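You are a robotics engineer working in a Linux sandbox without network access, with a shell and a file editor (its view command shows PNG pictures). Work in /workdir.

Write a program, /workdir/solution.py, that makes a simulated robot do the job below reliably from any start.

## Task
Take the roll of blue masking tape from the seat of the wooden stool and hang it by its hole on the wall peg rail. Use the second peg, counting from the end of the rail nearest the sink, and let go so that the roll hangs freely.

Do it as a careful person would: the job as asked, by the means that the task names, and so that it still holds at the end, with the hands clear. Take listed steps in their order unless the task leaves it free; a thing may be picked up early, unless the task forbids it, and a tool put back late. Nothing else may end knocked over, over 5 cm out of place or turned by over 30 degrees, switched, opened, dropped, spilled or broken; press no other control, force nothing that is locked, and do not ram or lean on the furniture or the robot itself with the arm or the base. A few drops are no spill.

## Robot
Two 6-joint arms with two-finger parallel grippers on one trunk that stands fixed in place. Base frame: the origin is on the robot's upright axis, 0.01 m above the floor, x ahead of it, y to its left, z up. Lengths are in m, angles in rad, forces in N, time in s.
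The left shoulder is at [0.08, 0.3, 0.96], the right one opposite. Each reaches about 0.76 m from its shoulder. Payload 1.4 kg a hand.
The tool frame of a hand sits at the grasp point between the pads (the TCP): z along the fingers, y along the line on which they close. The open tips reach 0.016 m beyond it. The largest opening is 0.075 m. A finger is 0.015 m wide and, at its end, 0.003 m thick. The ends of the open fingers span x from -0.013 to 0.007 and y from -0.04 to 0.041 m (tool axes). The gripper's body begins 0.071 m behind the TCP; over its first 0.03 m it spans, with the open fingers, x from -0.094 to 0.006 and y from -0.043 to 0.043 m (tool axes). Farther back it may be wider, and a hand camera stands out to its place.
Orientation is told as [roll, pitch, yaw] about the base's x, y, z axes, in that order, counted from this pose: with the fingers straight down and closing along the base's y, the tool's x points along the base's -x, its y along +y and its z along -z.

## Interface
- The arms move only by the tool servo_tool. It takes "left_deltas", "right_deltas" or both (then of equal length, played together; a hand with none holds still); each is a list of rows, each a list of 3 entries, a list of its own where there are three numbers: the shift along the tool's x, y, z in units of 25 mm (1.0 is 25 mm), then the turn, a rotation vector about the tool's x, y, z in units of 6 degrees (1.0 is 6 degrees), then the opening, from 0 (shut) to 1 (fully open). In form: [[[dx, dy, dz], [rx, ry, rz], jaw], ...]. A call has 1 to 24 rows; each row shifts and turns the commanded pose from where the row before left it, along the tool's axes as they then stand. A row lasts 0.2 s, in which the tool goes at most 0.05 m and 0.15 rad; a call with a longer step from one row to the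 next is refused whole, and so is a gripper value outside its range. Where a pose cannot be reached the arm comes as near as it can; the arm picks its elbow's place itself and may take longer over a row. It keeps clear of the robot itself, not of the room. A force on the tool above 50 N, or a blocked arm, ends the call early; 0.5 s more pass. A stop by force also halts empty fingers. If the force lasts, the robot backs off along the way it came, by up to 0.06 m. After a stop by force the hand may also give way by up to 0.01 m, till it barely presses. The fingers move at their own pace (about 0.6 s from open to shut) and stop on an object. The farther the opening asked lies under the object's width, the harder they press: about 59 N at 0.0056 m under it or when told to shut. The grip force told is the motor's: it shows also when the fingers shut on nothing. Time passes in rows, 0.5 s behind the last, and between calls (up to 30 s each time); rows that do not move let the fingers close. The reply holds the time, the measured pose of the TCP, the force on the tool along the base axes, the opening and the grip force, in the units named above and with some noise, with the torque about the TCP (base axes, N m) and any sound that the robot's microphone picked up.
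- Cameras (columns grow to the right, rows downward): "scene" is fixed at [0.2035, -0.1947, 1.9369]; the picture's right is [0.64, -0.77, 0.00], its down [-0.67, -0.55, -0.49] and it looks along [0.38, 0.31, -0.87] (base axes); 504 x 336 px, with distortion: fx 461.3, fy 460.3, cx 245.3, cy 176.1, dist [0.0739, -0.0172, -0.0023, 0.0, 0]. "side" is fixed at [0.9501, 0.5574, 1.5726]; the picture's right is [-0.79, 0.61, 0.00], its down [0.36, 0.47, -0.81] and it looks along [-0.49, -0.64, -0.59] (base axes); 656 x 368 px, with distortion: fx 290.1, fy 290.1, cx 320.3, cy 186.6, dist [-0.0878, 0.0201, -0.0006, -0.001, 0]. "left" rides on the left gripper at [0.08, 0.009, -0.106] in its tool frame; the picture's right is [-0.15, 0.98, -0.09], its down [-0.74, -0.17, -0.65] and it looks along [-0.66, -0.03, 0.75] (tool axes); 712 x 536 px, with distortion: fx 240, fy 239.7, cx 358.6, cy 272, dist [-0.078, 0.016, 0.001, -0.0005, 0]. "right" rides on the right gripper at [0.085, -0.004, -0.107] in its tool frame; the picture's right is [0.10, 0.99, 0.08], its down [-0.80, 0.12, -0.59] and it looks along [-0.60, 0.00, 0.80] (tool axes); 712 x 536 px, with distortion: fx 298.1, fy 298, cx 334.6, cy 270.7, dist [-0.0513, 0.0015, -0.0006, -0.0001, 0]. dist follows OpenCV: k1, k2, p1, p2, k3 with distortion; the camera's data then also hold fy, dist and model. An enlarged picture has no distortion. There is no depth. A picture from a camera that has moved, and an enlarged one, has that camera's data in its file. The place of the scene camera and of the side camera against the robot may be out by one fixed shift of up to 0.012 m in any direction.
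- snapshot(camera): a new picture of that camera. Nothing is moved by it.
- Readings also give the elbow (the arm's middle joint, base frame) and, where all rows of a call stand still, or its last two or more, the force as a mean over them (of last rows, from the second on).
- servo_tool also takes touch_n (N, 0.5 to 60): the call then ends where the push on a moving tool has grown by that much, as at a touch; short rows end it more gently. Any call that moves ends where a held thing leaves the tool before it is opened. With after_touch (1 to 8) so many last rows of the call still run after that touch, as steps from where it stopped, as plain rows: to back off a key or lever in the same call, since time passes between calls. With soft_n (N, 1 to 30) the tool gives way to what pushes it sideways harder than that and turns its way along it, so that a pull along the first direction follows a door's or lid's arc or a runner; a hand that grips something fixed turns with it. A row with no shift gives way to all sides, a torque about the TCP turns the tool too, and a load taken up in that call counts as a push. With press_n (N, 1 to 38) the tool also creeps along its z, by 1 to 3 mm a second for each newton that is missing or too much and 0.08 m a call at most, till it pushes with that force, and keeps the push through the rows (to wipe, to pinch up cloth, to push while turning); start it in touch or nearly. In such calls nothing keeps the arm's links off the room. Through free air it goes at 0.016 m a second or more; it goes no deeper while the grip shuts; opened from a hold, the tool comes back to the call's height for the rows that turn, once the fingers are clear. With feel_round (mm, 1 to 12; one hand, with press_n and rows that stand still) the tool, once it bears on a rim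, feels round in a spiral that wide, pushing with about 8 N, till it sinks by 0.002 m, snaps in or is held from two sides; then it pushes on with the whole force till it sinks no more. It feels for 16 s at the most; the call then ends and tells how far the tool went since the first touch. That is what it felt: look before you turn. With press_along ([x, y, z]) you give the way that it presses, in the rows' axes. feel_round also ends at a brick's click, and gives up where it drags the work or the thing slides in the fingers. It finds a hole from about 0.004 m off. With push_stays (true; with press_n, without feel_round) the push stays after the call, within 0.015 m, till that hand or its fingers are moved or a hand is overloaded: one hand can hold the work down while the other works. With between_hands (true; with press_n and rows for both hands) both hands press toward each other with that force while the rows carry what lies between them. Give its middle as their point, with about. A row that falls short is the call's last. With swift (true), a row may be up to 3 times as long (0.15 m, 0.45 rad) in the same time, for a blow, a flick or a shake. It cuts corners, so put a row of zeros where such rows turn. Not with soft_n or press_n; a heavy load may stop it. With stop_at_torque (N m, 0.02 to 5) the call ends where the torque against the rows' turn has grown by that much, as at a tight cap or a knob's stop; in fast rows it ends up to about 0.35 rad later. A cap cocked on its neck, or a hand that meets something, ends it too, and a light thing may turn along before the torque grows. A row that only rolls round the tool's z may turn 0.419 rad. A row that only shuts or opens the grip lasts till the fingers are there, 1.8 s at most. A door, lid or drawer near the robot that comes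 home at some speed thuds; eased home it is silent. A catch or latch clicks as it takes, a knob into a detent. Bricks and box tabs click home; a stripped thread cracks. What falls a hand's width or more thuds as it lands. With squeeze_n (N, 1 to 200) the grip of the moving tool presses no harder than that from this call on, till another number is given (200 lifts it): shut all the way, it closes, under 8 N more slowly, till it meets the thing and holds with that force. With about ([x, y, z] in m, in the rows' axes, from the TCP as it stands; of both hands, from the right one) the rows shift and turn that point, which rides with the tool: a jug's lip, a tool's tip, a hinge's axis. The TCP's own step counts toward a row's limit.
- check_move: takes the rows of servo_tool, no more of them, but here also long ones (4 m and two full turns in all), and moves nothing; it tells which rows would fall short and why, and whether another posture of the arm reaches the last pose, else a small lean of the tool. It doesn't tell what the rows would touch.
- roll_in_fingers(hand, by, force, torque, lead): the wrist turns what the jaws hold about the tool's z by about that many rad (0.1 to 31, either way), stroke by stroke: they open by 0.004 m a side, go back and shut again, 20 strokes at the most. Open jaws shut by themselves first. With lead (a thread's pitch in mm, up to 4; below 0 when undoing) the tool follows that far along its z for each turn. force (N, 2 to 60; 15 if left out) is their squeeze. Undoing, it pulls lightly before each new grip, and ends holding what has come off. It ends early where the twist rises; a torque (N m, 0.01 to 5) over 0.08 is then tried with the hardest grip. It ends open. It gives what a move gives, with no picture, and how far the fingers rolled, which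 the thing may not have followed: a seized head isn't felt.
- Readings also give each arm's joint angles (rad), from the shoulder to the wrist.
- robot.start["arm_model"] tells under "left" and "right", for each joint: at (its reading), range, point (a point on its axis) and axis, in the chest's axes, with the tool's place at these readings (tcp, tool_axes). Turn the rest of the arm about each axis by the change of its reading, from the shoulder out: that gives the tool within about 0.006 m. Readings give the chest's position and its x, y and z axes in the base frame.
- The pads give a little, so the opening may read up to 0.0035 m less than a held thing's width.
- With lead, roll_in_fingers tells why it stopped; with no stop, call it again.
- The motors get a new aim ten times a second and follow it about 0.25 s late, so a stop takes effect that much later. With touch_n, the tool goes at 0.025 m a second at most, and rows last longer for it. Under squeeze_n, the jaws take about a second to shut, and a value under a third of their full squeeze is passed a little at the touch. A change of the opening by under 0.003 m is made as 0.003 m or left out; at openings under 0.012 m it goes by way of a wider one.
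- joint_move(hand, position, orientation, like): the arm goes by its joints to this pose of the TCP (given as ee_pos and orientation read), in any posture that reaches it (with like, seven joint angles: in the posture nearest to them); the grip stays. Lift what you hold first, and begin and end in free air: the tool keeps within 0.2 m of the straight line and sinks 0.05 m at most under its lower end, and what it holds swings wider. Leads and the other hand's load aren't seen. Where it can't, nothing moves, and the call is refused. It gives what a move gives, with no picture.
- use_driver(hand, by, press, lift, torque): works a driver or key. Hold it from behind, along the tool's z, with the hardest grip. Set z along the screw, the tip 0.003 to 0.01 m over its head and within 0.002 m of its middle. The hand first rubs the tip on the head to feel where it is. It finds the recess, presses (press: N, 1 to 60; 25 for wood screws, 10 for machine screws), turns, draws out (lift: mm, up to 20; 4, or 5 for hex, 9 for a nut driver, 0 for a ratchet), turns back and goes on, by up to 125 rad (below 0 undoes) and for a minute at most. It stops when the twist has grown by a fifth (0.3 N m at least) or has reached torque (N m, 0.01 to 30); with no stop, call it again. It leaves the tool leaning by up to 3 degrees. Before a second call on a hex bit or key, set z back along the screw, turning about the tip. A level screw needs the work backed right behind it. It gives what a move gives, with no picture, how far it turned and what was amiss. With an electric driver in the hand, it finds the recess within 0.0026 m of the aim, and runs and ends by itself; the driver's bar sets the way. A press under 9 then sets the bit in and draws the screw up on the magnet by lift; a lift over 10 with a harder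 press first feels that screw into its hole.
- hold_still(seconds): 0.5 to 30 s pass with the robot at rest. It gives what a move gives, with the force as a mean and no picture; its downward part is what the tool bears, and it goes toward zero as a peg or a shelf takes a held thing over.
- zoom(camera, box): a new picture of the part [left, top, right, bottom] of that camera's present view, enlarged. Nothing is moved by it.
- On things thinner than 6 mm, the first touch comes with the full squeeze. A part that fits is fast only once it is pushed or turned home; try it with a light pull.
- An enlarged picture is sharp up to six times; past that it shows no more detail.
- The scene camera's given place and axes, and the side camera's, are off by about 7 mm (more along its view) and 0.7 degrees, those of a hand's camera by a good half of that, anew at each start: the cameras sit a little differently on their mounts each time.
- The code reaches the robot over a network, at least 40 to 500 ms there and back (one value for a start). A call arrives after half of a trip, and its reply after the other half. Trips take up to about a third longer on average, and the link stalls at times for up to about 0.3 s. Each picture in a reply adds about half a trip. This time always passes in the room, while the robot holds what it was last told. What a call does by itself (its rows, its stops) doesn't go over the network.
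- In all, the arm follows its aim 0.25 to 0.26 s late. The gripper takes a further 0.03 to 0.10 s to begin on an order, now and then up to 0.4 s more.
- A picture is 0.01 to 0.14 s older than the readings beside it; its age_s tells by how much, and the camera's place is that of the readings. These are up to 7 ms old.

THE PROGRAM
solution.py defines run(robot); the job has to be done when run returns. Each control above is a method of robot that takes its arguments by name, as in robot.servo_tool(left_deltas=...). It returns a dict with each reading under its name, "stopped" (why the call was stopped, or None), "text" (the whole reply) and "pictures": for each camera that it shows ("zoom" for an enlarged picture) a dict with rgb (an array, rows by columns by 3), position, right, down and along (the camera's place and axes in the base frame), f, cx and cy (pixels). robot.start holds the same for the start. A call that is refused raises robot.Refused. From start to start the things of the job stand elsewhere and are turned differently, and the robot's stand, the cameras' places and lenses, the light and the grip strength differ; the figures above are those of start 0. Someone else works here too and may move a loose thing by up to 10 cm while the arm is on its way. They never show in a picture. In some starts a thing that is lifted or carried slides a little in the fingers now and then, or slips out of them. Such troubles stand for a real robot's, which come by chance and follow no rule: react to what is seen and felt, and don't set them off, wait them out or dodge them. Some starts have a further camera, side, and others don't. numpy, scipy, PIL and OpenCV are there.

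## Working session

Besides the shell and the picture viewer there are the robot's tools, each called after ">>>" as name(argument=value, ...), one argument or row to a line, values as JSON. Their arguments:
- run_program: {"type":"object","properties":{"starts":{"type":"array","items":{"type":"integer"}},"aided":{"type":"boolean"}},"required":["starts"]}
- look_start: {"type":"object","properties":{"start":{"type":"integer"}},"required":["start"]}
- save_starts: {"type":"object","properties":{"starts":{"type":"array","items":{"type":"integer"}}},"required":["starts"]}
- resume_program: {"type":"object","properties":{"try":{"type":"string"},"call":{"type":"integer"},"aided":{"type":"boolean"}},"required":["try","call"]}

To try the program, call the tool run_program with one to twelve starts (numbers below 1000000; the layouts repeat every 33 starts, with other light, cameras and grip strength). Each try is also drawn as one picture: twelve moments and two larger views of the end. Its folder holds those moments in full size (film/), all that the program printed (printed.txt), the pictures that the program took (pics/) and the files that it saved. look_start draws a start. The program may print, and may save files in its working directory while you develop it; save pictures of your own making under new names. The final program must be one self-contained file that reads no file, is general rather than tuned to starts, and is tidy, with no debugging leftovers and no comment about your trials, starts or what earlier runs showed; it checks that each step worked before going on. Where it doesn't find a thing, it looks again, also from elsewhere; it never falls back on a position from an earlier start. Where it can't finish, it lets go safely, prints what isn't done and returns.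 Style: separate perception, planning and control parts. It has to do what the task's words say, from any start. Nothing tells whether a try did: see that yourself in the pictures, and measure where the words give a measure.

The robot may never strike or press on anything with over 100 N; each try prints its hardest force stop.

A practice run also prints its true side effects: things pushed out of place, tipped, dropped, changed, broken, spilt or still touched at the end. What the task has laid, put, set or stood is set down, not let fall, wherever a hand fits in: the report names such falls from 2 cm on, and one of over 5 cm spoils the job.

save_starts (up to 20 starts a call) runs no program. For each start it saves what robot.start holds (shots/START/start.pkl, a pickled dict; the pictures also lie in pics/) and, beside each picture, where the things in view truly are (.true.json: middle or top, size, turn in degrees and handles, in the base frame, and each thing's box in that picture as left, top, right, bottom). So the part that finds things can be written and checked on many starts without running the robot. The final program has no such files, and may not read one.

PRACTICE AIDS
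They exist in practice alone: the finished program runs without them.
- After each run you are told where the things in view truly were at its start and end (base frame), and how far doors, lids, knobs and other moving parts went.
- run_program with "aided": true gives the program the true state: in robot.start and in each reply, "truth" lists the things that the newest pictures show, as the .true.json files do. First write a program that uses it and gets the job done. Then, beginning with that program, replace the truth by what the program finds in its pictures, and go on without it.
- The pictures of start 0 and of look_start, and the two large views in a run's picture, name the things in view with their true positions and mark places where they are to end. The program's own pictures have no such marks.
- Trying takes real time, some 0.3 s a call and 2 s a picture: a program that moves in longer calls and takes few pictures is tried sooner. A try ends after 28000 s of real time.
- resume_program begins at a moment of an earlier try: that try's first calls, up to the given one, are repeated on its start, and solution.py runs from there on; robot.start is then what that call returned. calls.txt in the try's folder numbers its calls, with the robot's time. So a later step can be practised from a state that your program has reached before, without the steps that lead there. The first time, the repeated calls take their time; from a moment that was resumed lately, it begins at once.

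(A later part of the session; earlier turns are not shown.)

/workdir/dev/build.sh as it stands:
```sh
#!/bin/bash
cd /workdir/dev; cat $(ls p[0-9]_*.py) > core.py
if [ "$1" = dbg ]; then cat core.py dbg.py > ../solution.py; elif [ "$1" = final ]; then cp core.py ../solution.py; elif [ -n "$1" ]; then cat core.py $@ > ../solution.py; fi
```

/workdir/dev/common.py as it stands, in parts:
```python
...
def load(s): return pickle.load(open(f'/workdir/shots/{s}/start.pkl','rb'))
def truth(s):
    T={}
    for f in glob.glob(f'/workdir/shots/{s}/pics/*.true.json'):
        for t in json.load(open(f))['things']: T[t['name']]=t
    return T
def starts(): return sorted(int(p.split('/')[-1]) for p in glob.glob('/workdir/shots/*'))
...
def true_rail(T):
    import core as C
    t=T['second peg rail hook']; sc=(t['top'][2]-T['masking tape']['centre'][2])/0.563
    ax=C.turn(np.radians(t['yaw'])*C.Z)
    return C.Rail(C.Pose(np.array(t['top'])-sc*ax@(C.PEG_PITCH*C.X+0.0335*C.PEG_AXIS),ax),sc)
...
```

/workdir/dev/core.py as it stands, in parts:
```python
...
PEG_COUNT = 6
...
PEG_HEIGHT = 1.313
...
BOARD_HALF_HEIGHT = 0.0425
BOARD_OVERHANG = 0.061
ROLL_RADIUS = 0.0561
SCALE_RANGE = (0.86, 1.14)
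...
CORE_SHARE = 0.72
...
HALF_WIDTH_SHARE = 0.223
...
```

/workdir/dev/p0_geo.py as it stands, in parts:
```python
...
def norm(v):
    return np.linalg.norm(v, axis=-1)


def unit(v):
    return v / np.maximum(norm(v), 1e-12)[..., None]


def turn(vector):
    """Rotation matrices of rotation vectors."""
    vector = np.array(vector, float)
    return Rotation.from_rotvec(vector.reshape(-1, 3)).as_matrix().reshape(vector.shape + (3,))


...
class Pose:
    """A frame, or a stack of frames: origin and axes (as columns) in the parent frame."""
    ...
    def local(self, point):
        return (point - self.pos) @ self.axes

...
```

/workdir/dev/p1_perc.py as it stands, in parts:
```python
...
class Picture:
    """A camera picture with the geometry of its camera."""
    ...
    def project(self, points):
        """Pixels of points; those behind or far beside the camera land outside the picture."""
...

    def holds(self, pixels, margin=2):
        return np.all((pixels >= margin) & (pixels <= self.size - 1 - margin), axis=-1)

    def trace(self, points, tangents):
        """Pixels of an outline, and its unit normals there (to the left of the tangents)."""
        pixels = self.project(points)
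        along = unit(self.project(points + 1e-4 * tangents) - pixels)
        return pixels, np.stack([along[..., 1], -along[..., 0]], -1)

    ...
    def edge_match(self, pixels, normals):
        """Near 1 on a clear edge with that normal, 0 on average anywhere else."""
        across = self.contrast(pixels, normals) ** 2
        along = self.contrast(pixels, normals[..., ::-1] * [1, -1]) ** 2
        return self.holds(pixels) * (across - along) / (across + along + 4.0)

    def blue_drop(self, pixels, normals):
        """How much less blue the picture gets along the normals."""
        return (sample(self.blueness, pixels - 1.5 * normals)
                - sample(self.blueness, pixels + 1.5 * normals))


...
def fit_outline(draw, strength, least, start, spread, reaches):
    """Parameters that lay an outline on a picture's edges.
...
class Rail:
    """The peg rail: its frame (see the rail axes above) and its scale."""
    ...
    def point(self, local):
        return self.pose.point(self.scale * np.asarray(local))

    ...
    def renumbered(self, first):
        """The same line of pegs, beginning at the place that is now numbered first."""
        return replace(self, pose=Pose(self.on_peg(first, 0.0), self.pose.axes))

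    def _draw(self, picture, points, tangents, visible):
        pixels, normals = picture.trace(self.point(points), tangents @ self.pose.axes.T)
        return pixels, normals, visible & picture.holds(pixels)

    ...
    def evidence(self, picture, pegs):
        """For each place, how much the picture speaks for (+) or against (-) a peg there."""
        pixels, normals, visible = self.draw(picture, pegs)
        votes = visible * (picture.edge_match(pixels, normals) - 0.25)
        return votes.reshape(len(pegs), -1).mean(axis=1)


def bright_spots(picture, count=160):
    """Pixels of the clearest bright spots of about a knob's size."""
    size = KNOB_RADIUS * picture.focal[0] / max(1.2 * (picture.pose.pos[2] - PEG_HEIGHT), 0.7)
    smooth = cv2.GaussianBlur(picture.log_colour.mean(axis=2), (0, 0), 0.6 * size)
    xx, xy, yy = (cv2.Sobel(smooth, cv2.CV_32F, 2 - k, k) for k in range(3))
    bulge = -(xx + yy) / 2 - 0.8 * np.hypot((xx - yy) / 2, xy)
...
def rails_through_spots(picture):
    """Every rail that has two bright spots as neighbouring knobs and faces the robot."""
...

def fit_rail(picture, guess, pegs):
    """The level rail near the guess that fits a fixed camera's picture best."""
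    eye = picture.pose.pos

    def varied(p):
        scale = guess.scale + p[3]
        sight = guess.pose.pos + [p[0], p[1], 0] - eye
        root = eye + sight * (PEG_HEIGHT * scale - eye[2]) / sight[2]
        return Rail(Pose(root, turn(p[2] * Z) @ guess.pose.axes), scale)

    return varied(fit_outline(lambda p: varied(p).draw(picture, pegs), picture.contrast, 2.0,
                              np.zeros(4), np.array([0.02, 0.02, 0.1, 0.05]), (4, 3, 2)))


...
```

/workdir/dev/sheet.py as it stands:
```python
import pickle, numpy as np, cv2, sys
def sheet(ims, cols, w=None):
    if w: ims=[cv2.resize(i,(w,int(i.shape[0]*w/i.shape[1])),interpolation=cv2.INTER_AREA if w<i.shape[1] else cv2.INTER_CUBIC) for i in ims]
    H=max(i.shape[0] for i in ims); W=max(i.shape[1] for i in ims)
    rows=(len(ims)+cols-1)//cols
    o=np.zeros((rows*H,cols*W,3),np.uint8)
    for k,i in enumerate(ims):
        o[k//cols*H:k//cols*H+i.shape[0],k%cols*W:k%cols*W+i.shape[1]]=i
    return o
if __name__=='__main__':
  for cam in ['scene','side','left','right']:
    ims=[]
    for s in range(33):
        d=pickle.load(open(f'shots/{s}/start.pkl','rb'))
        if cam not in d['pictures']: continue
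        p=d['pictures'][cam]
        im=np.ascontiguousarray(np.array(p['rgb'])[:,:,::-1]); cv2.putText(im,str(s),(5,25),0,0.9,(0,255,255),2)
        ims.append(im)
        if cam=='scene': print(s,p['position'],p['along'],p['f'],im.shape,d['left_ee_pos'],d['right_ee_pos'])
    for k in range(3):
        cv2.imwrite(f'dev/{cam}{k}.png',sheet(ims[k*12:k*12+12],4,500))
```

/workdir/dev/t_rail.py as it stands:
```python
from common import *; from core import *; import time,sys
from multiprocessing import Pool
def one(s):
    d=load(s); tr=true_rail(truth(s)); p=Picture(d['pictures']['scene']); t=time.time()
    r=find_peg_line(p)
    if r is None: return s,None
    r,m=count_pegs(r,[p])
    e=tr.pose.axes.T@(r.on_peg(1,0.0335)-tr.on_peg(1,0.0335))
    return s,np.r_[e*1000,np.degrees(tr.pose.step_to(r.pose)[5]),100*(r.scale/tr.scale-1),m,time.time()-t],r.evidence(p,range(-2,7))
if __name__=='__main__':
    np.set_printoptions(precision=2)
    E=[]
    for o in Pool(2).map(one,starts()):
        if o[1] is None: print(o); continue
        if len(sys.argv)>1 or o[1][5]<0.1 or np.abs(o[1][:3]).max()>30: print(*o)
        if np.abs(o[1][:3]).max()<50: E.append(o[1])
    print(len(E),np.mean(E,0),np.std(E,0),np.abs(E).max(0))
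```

View /workdir/dev/a.png

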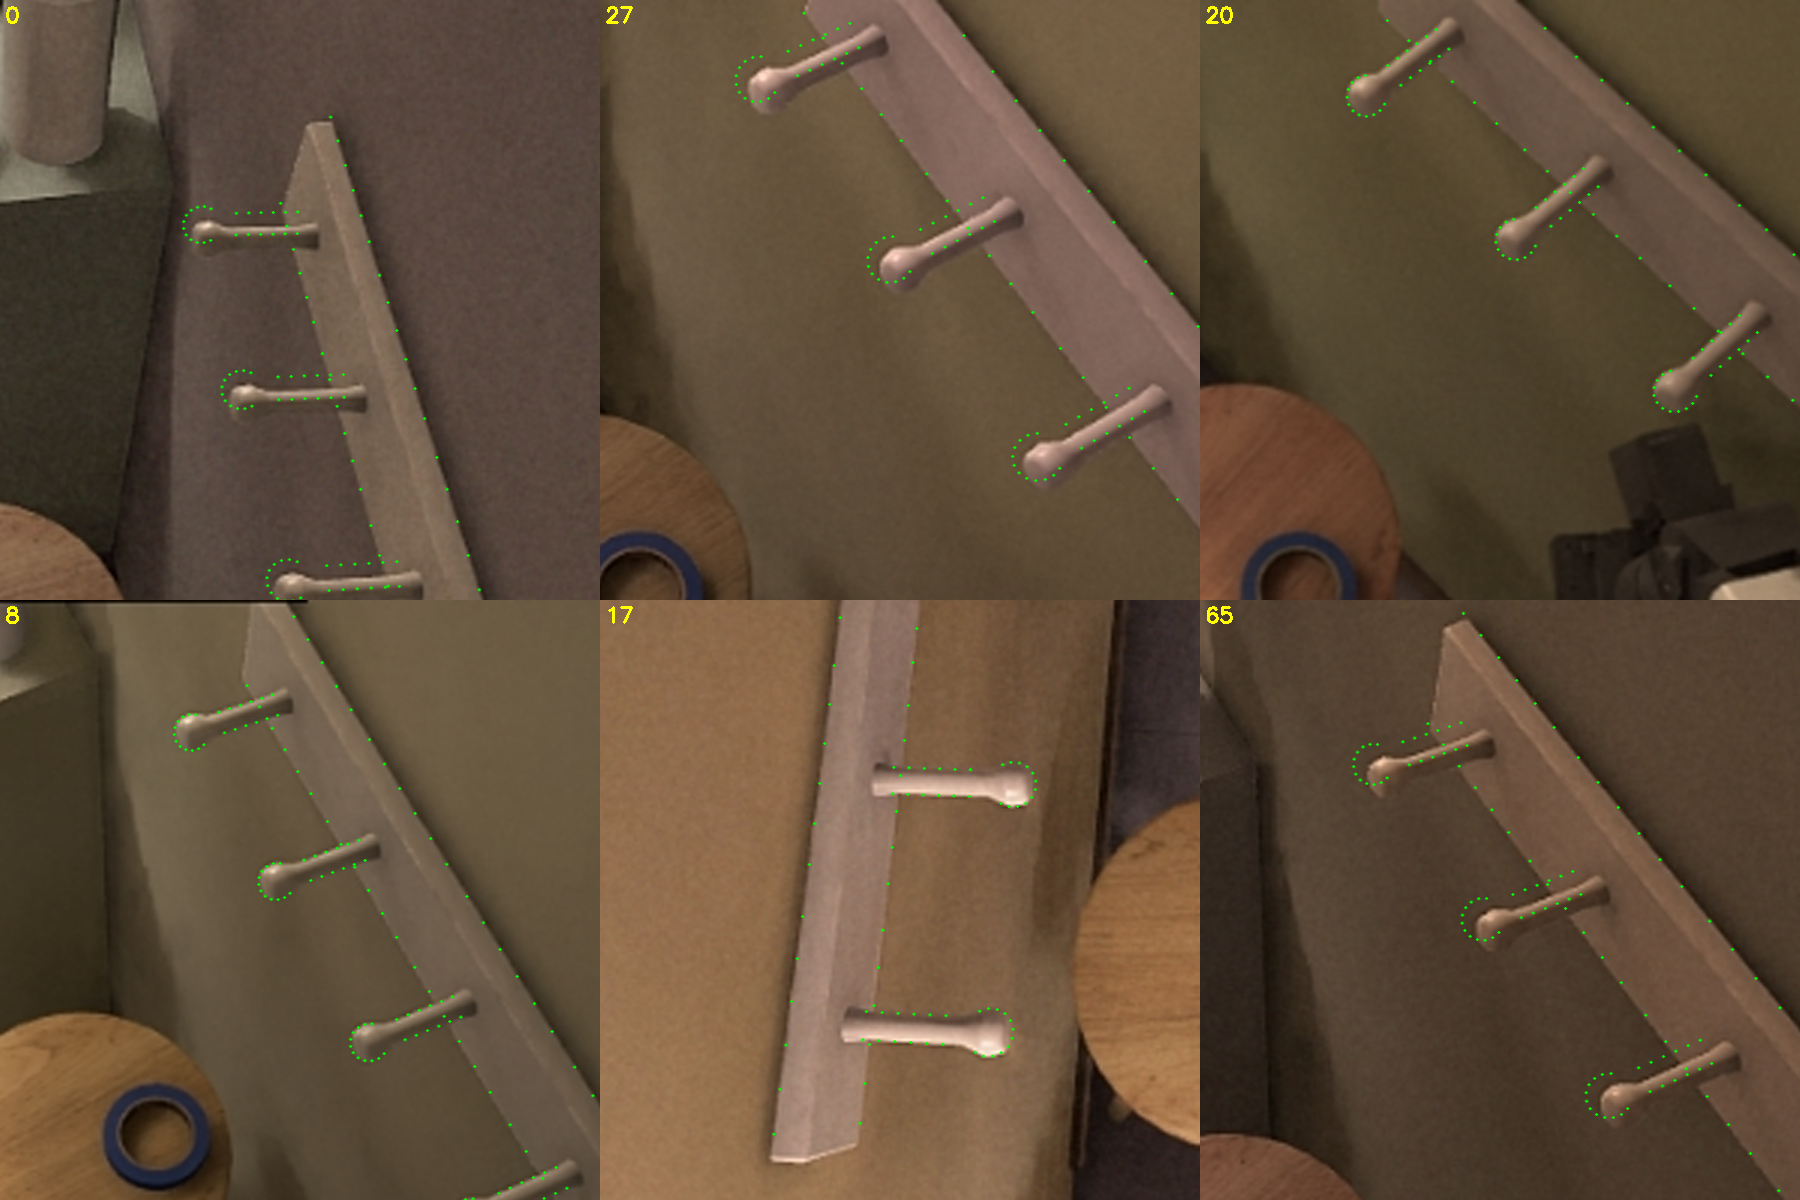

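```bash
cd /workdir/dev; python3 - <<'E'
s=open('p1_perc.py').read()
s=s.replace("def holds(self, pixels, margin=2):","def holds(self, pixels, margin=3):")
a=s.index("def fit_rail(")
s=s[:a]+'''def best_shift(picture, outline, reach, step=1.0):
    """The shift in pixels that lays an outline best on the picture's edges."""
    pixels, normals, visible = outline
    offsets = np.arange(-int(reach / step), int(reach / step) + 1) * step
    shifts = np.stack(np.meshgrid(offsets, offsets), -1).reshape(-1, 2)
    match = picture.edge_match(pixels[visible] + shifts[:, None], normals[visible])
    return shifts[np.argmax(match.sum(axis=1) - norm(shifts) / reach)]


def fit_rail(picture, guess, pegs):
    """The level rail near the guess that fits a fixed camera's picture best."""
    eye = picture.pose.pos
    origin = picture.project(guess.pose.pos) + best_shift(picture, guess.draw(picture, pegs), 6)

    def varied(p):
        scale = guess.scale + p[3]
        sight = picture.rays(origin + p[:2])[0]
        root = eye + sight * (PEG_HEIGHT * scale - eye[2]) / min(sight[2], -0.05)
        return Rail(Pose(root, turn(p[2] * Z) @ guess.pose.axes), scale)

    return varied(fit_outline(lambda p: varied(p).draw(picture, pegs), picture.contrast, 2.0,
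                              np.zeros(4), np.array([10, 10, 0.1, 0.05]), (4, 3, 2)))


def find_peg_line(picture):
    """The row of pegs in a fixed camera's picture, numbered from any of them, or None."""
    near, places = range(-1, 3), range(1 - PEG_COUNT, PEG_COUNT)
    guesses = sorted(rails_through_spots(picture),
                     key=lambda rail: -np.maximum(rail.evidence(picture, near), -0.15).sum())
    best, most = None, 0.7
    for rail in guesses[:10]:
        for pegs in range(2), near, places:
            rail = fit_rail(picture, rail, pegs)
        support = np.maximum(rail.evidence(picture, places), 0).sum()
        if support > most and SCALE_RANGE[0] < rail.scale < SCALE_RANGE[1]:
            best, most = rail, support
    return best


def count_pegs(rail, pictures):
    """The rail numbered from its sink end, and by how much that count beats any other."""
    places = range(-PEG_COUNT, 2 * PEG_COUNT)
    pegs = sum(rail.evidence(picture, places) for picture in pictures)
    totals = np.convolve(pegs, np.ones(PEG_COUNT), "valid")
    totals += [sum(rail.renumbered(first).end_evidence(picture) for picture in pictures)
               for first in places[:len(totals)]]
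    second, best = np.argsort(totals + 1e-3 * np.arange(len(totals)))[-2:]
    return rail.renumbered(places[best]), totals[best] - totals[second]


@dataclass(frozen=True)
class Roll:
    """The roll of tape: its middle, the direction of its hole and its outer radius."""
    centre: np.ndarray
    axis: np.ndarray
    radius: float

    @property
    def half_width(self):
        return HALF_WIDTH_SHARE * self.radius

    def carried_by(self, pose):
        return Roll(pose.point(self.centre), pose.axes @ self.axis, self.radius)

    def draw(self, picture):
        """Pixels, outward normals and visibility of the outline of the blue part."""
        to_eye = picture.pose.pos - self.centre
        face = self.axis * np.copysign(1, to_eye @ self.axis)
        aside = to_eye - (to_eye @ face) * face
        near, across = unit(aside), np.cross(face, unit(aside))
        flank = np.arccos(self.radius / max(norm(aside), self.radius))
        angles = np.r_[np.linspace(-flank, flank, 22)[1:-1],
                       np.linspace(flank, 2 * np.pi - flank, 42)[1:-1],
                       np.linspace(0, 2 * np.pi, 49)[1:]][:, None]
        share, level, sense = np.repeat([[1, -1, -1], [1, 1, -1], [CORE_SHARE, 1, 1]],
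                                        [20, 40, 48], axis=0).T[..., None]
        radial = np.cos(angles) * near + np.sin(angles) * across
        points = self.centre + share * self.radius * radial + level * self.half_width * face
        pixels, normals = picture.trace(points, sense * np.cross(face, radial))
        return pixels, normals, picture.holds(pixels) & ((level[:, 0] > 0) | (flank > 0.5))

    def match(self, picture):
        """The share of the outline at which the picture shows the edge of something blue."""
        pixels, normals, visible = self.draw(picture)
        return np.sum(visible & (picture.blue_drop(pixels, normals) > 0.15)) / max(visible.sum(), 80)


def fit_roll(picture, guess, wobble):
    """The roll near the guess that fits the picture best; its axis may turn by about wobble."""
    def varied(p):
        return Roll(guess.centre + p[:3], turn(p[3:]) @ guess.axis, guess.radius)

    size = min(guess.radius * picture.focal[0] / norm(guess.centre - picture.pose.pos), 150)
    reaches = np.maximum(size * np.array([0.2, 0.14, 0.1, 0.06, 0.04, 0.02]), 2)
    return varied(fit_outline(lambda p: varied(p).draw(picture), picture.blue_drop, 0.12,
                              np.zeros(6), np.repeat([0.5 * guess.radius, wobble], 3), reaches))


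def blue_patches(picture):
    """Outlines of the largest blue patches, at several degrees of blue."""
    blueness = cv2.GaussianBlur(picture.blueness, (0, 0), 1.0)
    plain, bluest = np.median(blueness), np.sort(blueness, axis=None)[-40]
    for share in 0.75, 0.55, 0.35:
        mask = np.uint8(blueness > plain + share * (bluest - plain))
        outlines, _ = cv2.findContours(mask, cv2.RETR_EXTERNAL, cv2.CHAIN_APPROX_NONE)
        for outline in sorted(outlines, key=cv2.contourArea)[-4:]:
            if cv2.contourArea(outline) > 20:
                yield outline[:, 0].astype(float)


def find_roll(picture, like, wobble, plausible):
    """The best fit of a roll that has the radius and about the axis of the given one, or None."""
    eye = picture.pose.pos
    plane = Pose(like.centre, Rotation.align_vectors([like.axis], [Z])[0].as_matrix())
    best, most = None, 0.45
    for patch in blue_patches(picture):
        rays = picture.rays(patch)
        depths = (like.centre - eye) @ like.axis / (rays @ like.axis)
        if depths.min() <= 0:
            continue
        flat = plane.local(eye + depths[:, None] * rays)[:, :2] / like.radius
        middle, size = cv2.minEnclosingCircle(np.float32(flat))
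        if not 0.4 < size < 1.8:
            continue
        sight = plane.point(like.radius * np.r_[middle, 0]) - eye
        for centre in eye + sight, eye + sight / size:
            roll = fit_roll(picture, replace(like, centre=centre), wobble)
            if plausible(roll) and roll.match(picture) > most:
                best, most = roll, roll.match(picture)
    return best and fit_roll(picture, best, wobble)


'''
s=s.replace('''        return votes.reshape(len(pegs), -1).mean(axis=1)
''','''        return votes.reshape(len(pegs), -1).mean(axis=1)

    def end_evidence(self, picture):
        """The same for the board's ending just before the first peg."""
        points = np.linspace(-0.85, 0.85, 12)[:, None] * BOARD_HALF_HEIGHT * Z - BOARD_OVERHANG * X
        pixels, normals, visible = self._draw(picture, points, Z, True)
        return 0.5 * np.mean(visible * (picture.edge_match(pixels, normals) - 0.25))
''')
open('p1_perc.py','w').write(s)
E
./build.sh; export OMP_NUM_THREADS=1; python3 t_rail.py
cat > t_roll.py <<'E'
from common import *; from core import *; import time,sys
from multiprocessing import Pool
def one(s):
    d=load(s); T=truth(s); tr=true_rail(T); p=Picture(d['pictures'][sys.argv[1]]); t=time.time()
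    r=find_roll(p,Roll(np.array([0,0,0.75]),Z,ROLL_RADIUS*tr.scale),0.01 if sys.argv[1] in('scene','side') else 0.1,lambda r:0.5<r.centre[2]<1.0)
    if r is None: return s,None
    e=r.centre-T['masking tape']['centre']
    return s,np.r_[e*1000,r.match(p),np.degrees(r.axis[:2]),time.time()-t]
if __name__=='__main__':
    np.set_printoptions(precision=2)
    E=[]
    for o in Pool(2).map(one,starts()):
        if o[1] is None: print(o[0],end=' '); continue
        if len(sys.argv)>2 or np.abs(o[1][:3]).max()>50: print(*o)
        if np.abs(o[1][:3]).max()<80: E.append(o[1])
    print('\n',len(E),np.mean(E,0),np.std(E,0),np.min(E,0),np.max(E,0),sep='\n')
E
for c in scene left right; do python3 t_roll.py $c; done
```

```text
20 [-9.37  7.22 -2.03  0.1   0.29  0.    2.79] [0.   0.   0.49 0.5  0.56 0.49 0.   0.   0.  ]
24 [-12.63  -3.78  -7.12   0.23  -0.71   0.03   1.31] [0.   0.   0.43 0.58 0.53 0.63 0.49 0.   0.  ]
27 [-10.77   9.52  -6.11   0.24  -0.36   0.     1.75] [0.   0.   0.51 0.62 0.55 0.45 0.   0.   0.  ]
34 [ 8.99 18.4  -0.65 -0.46  0.15  0.07  1.83] [ 0.   -0.01  0.52  0.58  0.58  0.32  0.    0.    0.  ]
55 [-0.15 10.41 -5.63  0.02  0.01  0.    1.75] [0.   0.   0.47 0.48 0.5  0.02 0.   0.   0.  ]
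64 [-11.72   0.1  -16.85  -0.99  -1.05   0.1    1.28] [ 0.   -0.07  0.54  0.68  0.66  0.67  0.57  0.    0.  ]
53 [-2.08  3.89 -4.38  0.03 -0.4   0.58  1.94] [7.67 5.7  5.75 0.56 0.52 0.34 0.41] [23.15 18.4  17.47  1.6   1.49  1.23  2.79]


53
[ 4.05 -1.   -3.23  0.99 -0.03 -0.01  0.11]
[ 9.31  8.8  13.45  0.04  0.03  0.03  0.02]
[-22.12 -25.13 -40.09   0.81  -0.08  -0.06   0.09]
[22.2  13.84 25.13  1.    0.05  0.07  0.16]
5 6 7 8 12 16 [ 70.23 -82.98 -36.95   0.71  -4.06   1.11   0.05]
18 22 23 24 [ 84.4  -90.69 -48.3    0.86  -2.79   3.52   0.08]
25 27 [ 40.32 -99.97 -36.58   0.56  -1.78   4.44   0.05]
31 [1952.13 2163.37 -218.81    0.74    9.89    4.85    0.07]
39 40 41 55 57 64 73 88 90 97 [1747.02 2051.19 -184.36    0.57    7.62    5.93    0.12]


30
[-0.84 -4.01 -5.98  0.79 -0.16  0.21  0.12]
[11.57  8.   10.39  0.19  2.21  2.01  0.03]
[-21.07 -26.27 -42.6    0.47  -5.05  -2.69   0.09]
[37.42  8.61 12.23  1.    4.88  5.17  0.19]
0 [-82.47 -72.6   35.36   0.7    5.08   2.96   0.1 ]
2 [-17.46 -85.75  62.69   0.53  -0.6    0.71   0.05]
3 7 8 12 15 [-57.43 -51.47  16.87   0.59   0.09   4.69   0.1 ]
16 22 23 30 [-38.13 -66.15  59.72   0.57   0.06   2.21   0.1 ]
31 33 [-87.62 -80.75  26.42   0.53   0.09   4.07   0.12]
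35 [83.78 45.35 10.09  0.79 -3.76 -5.75  0.05]
40 41 57 64 65 66 [-79.53 -67.12  20.45   0.59  -0.96   2.96   0.09]
73 88 90 97 99 [-91.84 -80.23  34.28   0.54   0.1    3.33   0.12]


31
[ 1.3  -0.21 -6.49  0.92  0.15 -0.24  0.1 ]
[26.2  22.05 16.38  0.14  2.5   1.81  0.02]
[-79.53 -67.12 -31.15   0.57  -7.76  -3.44   0.04]
[40.1  39.94 59.72  1.    4.57  4.69  0.16]
```

```bash
cd /workdir; cat > solution.py <<'E'
import numpy as np
def run(robot):
    f=open('log.txt','w')
    def go(rows,tag,**k):
        r=robot.servo_tool(left_deltas=rows,**k); print(tag,r['time_s'],r['left_ee_pos'],r['left_orientation'],r['left_contact_force'],r['stopped'],file=f)
    Z=[0,0,0]
    go([[[0,0,-1],Z,1]]*3,'up75')
    for i in range(3): go([[Z,Z,1]],'zero')
    for i in range(6): go([[[0,0,-0.08],Z,1]],'up2')
    for i in range(6): go([[[0,0,0.08],Z,1]],'dn2')
    for i in range(5): go([[[0,0.08,0],Z,1]],'y2')
    for i in range(2):
        go([[[0,1,0],Z,1]]*2,'y50'); go([[[0,-1,0],Z,1]]*2,'y-50')
    for i in range(2):
        go([[[0,0,1],Z,1]]*2,'dn50'); go([[[0,0,-1],Z,1]]*2,'up50')
    f.close()
E
```

```text
(no output)
```

>>> run_program(
  starts=[0],
  aided=true,
)

```text
start 0: the program ran to its end; ended at 25 s after 29 calls; force stops 0; side effects: none; picture: runs/005_start0/film.png
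truly, at the start (base frame, m): masking tape middle [0.564, 0.21, 0.709], turned 33.0 degrees; second peg rail hook top [0.638, -0.069, 1.246], turned -134.0 degrees; bar stool middle [0.549, 0.125, 0.342], turned 139.0 degrees
truly, at the end (base frame, m): masking tape middle [0.564, 0.21, 0.709], turned 33.0 degrees; second peg rail hook top [0.638, -0.069, 1.246], turned -134.0 degrees
```

```bash
cd /workdir; cat $(ls -d runs/* | tail -1)/log.txt
```

```text
up75 1.2 [0.3958, 0.3029, 0.9536] [0.007, 0.014, 0.0] [-2.0, 0.4, -3.0] None
zero 2.0 [0.3957, 0.303, 0.9536] [0.007, 0.014, 0.0] [-0.9, 0.3, -2.0] None
zero 2.8 [0.3957, 0.303, 0.9536] [0.007, 0.014, 0.0] [-0.4, 1.0, -1.7] None
zero 3.6 [0.3957, 0.303, 0.9536] [0.007, 0.014, 0.0] [0.4, 0.3, -2.2] None
up2 4.4 [0.3958, 0.3032, 0.9552] [0.007, 0.014, 0.0] [-0.3, -0.1, -2.0] None
up2 5.2 [0.3964, 0.3034, 0.9578] [0.007, 0.011, 0.002] [-0.6, 0.8, -1.2] None
up2 6.0 [0.3961, 0.3032, 0.9589] [0.007, 0.012, 0.0] [-0.9, -0.3, -1.6] None
up2 6.8 [0.3963, 0.3037, 0.9617] [0.007, 0.012, 0.002] [-4.3, 0.3, -3.7] None
up2 7.6 [0.3962, 0.3033, 0.9637] [0.007, 0.012, 0.0] [-0.2, 0.2, -2.2] None
up2 8.4 [0.3968, 0.303, 0.9666] [0.007, 0.011, 0.0] [-1.5, 0.4, -3.0] None
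dn2 9.2 [0.3972, 0.3029, 0.9664] [0.007, 0.009, 0.0] [2.1, 0.7, -0.7] None
dn2 10.0 [0.3974, 0.3033, 0.9656] [0.007, 0.007, 0.0] [4.5, 0.1, 1.9] None
dn2 10.8 [0.3976, 0.3033, 0.9639] [0.007, 0.007, 0.002] [5.2, 1.2, 1.3] None
dn2 11.6 [0.3972, 0.3038, 0.9624] [0.007, 0.007, 0.002] [4.5, 0.6, 1.8] None
dn2 12.4 [0.3977, 0.3032, 0.9604] [0.007, 0.007, 0.002] [4.6, 0.7, 1.3] None
dn2 13.2 [0.3966, 0.3033, 0.9573] [0.007, 0.009, 0.0] [3.8, -0.4, 1.4] None
y2 13.9 [0.3968, 0.3042, 0.9576] [0.007, 0.009, 0.004] [4.6, -0.5, 1.7] None
y2 14.7 [0.3968, 0.305, 0.9574] [0.007, 0.009, 0.002] [2.1, -1.0, 0.0] None
y2 15.5 [0.3966, 0.3072, 0.9575] [0.007, 0.009, 0.0] [2.3, -0.6, -0.5] None
y2 16.3 [0.3964, 0.309, 0.9574] [0.007, 0.011, 0.0] [0.3, -1.1, 0.0] None
y2 17.1 [0.3964, 0.3111, 0.9575] [0.007, 0.009, 0.002] [5.2, -1.8, 0.8] None
y50 18.1 [0.397, 0.3611, 0.9624] [0.011, -0.01, 0.002] [-6.1, -1.9, -2.0] None
y-50 19.1 [0.397, 0.3143, 0.9571] [0.007, 0.007, 0.0] [-1.7, 1.4, -0.3] None
y50 20.1 [0.3959, 0.3621, 0.9612] [0.011, -0.007, 0.002] [-1.8, -0.8, -1.6] None
y-50 21.1 [0.3972, 0.3142, 0.9579] [0.007, 0.007, -0.002] [3.8, 1.5, -0.5] None
dn50 22.1 [0.3988, 0.3147, 0.9143] [0.009, -0.016, 0.0] [1.8, 0.3, 1.3] None
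up50 23.1 [0.3953, 0.3139, 0.9533] [0.007, 0.014, 0.0] [-4.0, 0.0, -3.1] None
dn50 24.1 [0.3988, 0.314, 0.9146] [0.009, -0.017, 0.0] [1.4, 0.5, 3.1] None
up50 25.1 [0.3949, 0.314, 0.9544] [0.007, 0.015, 0.0] [-4.7, -0.1, -3.3] None
```

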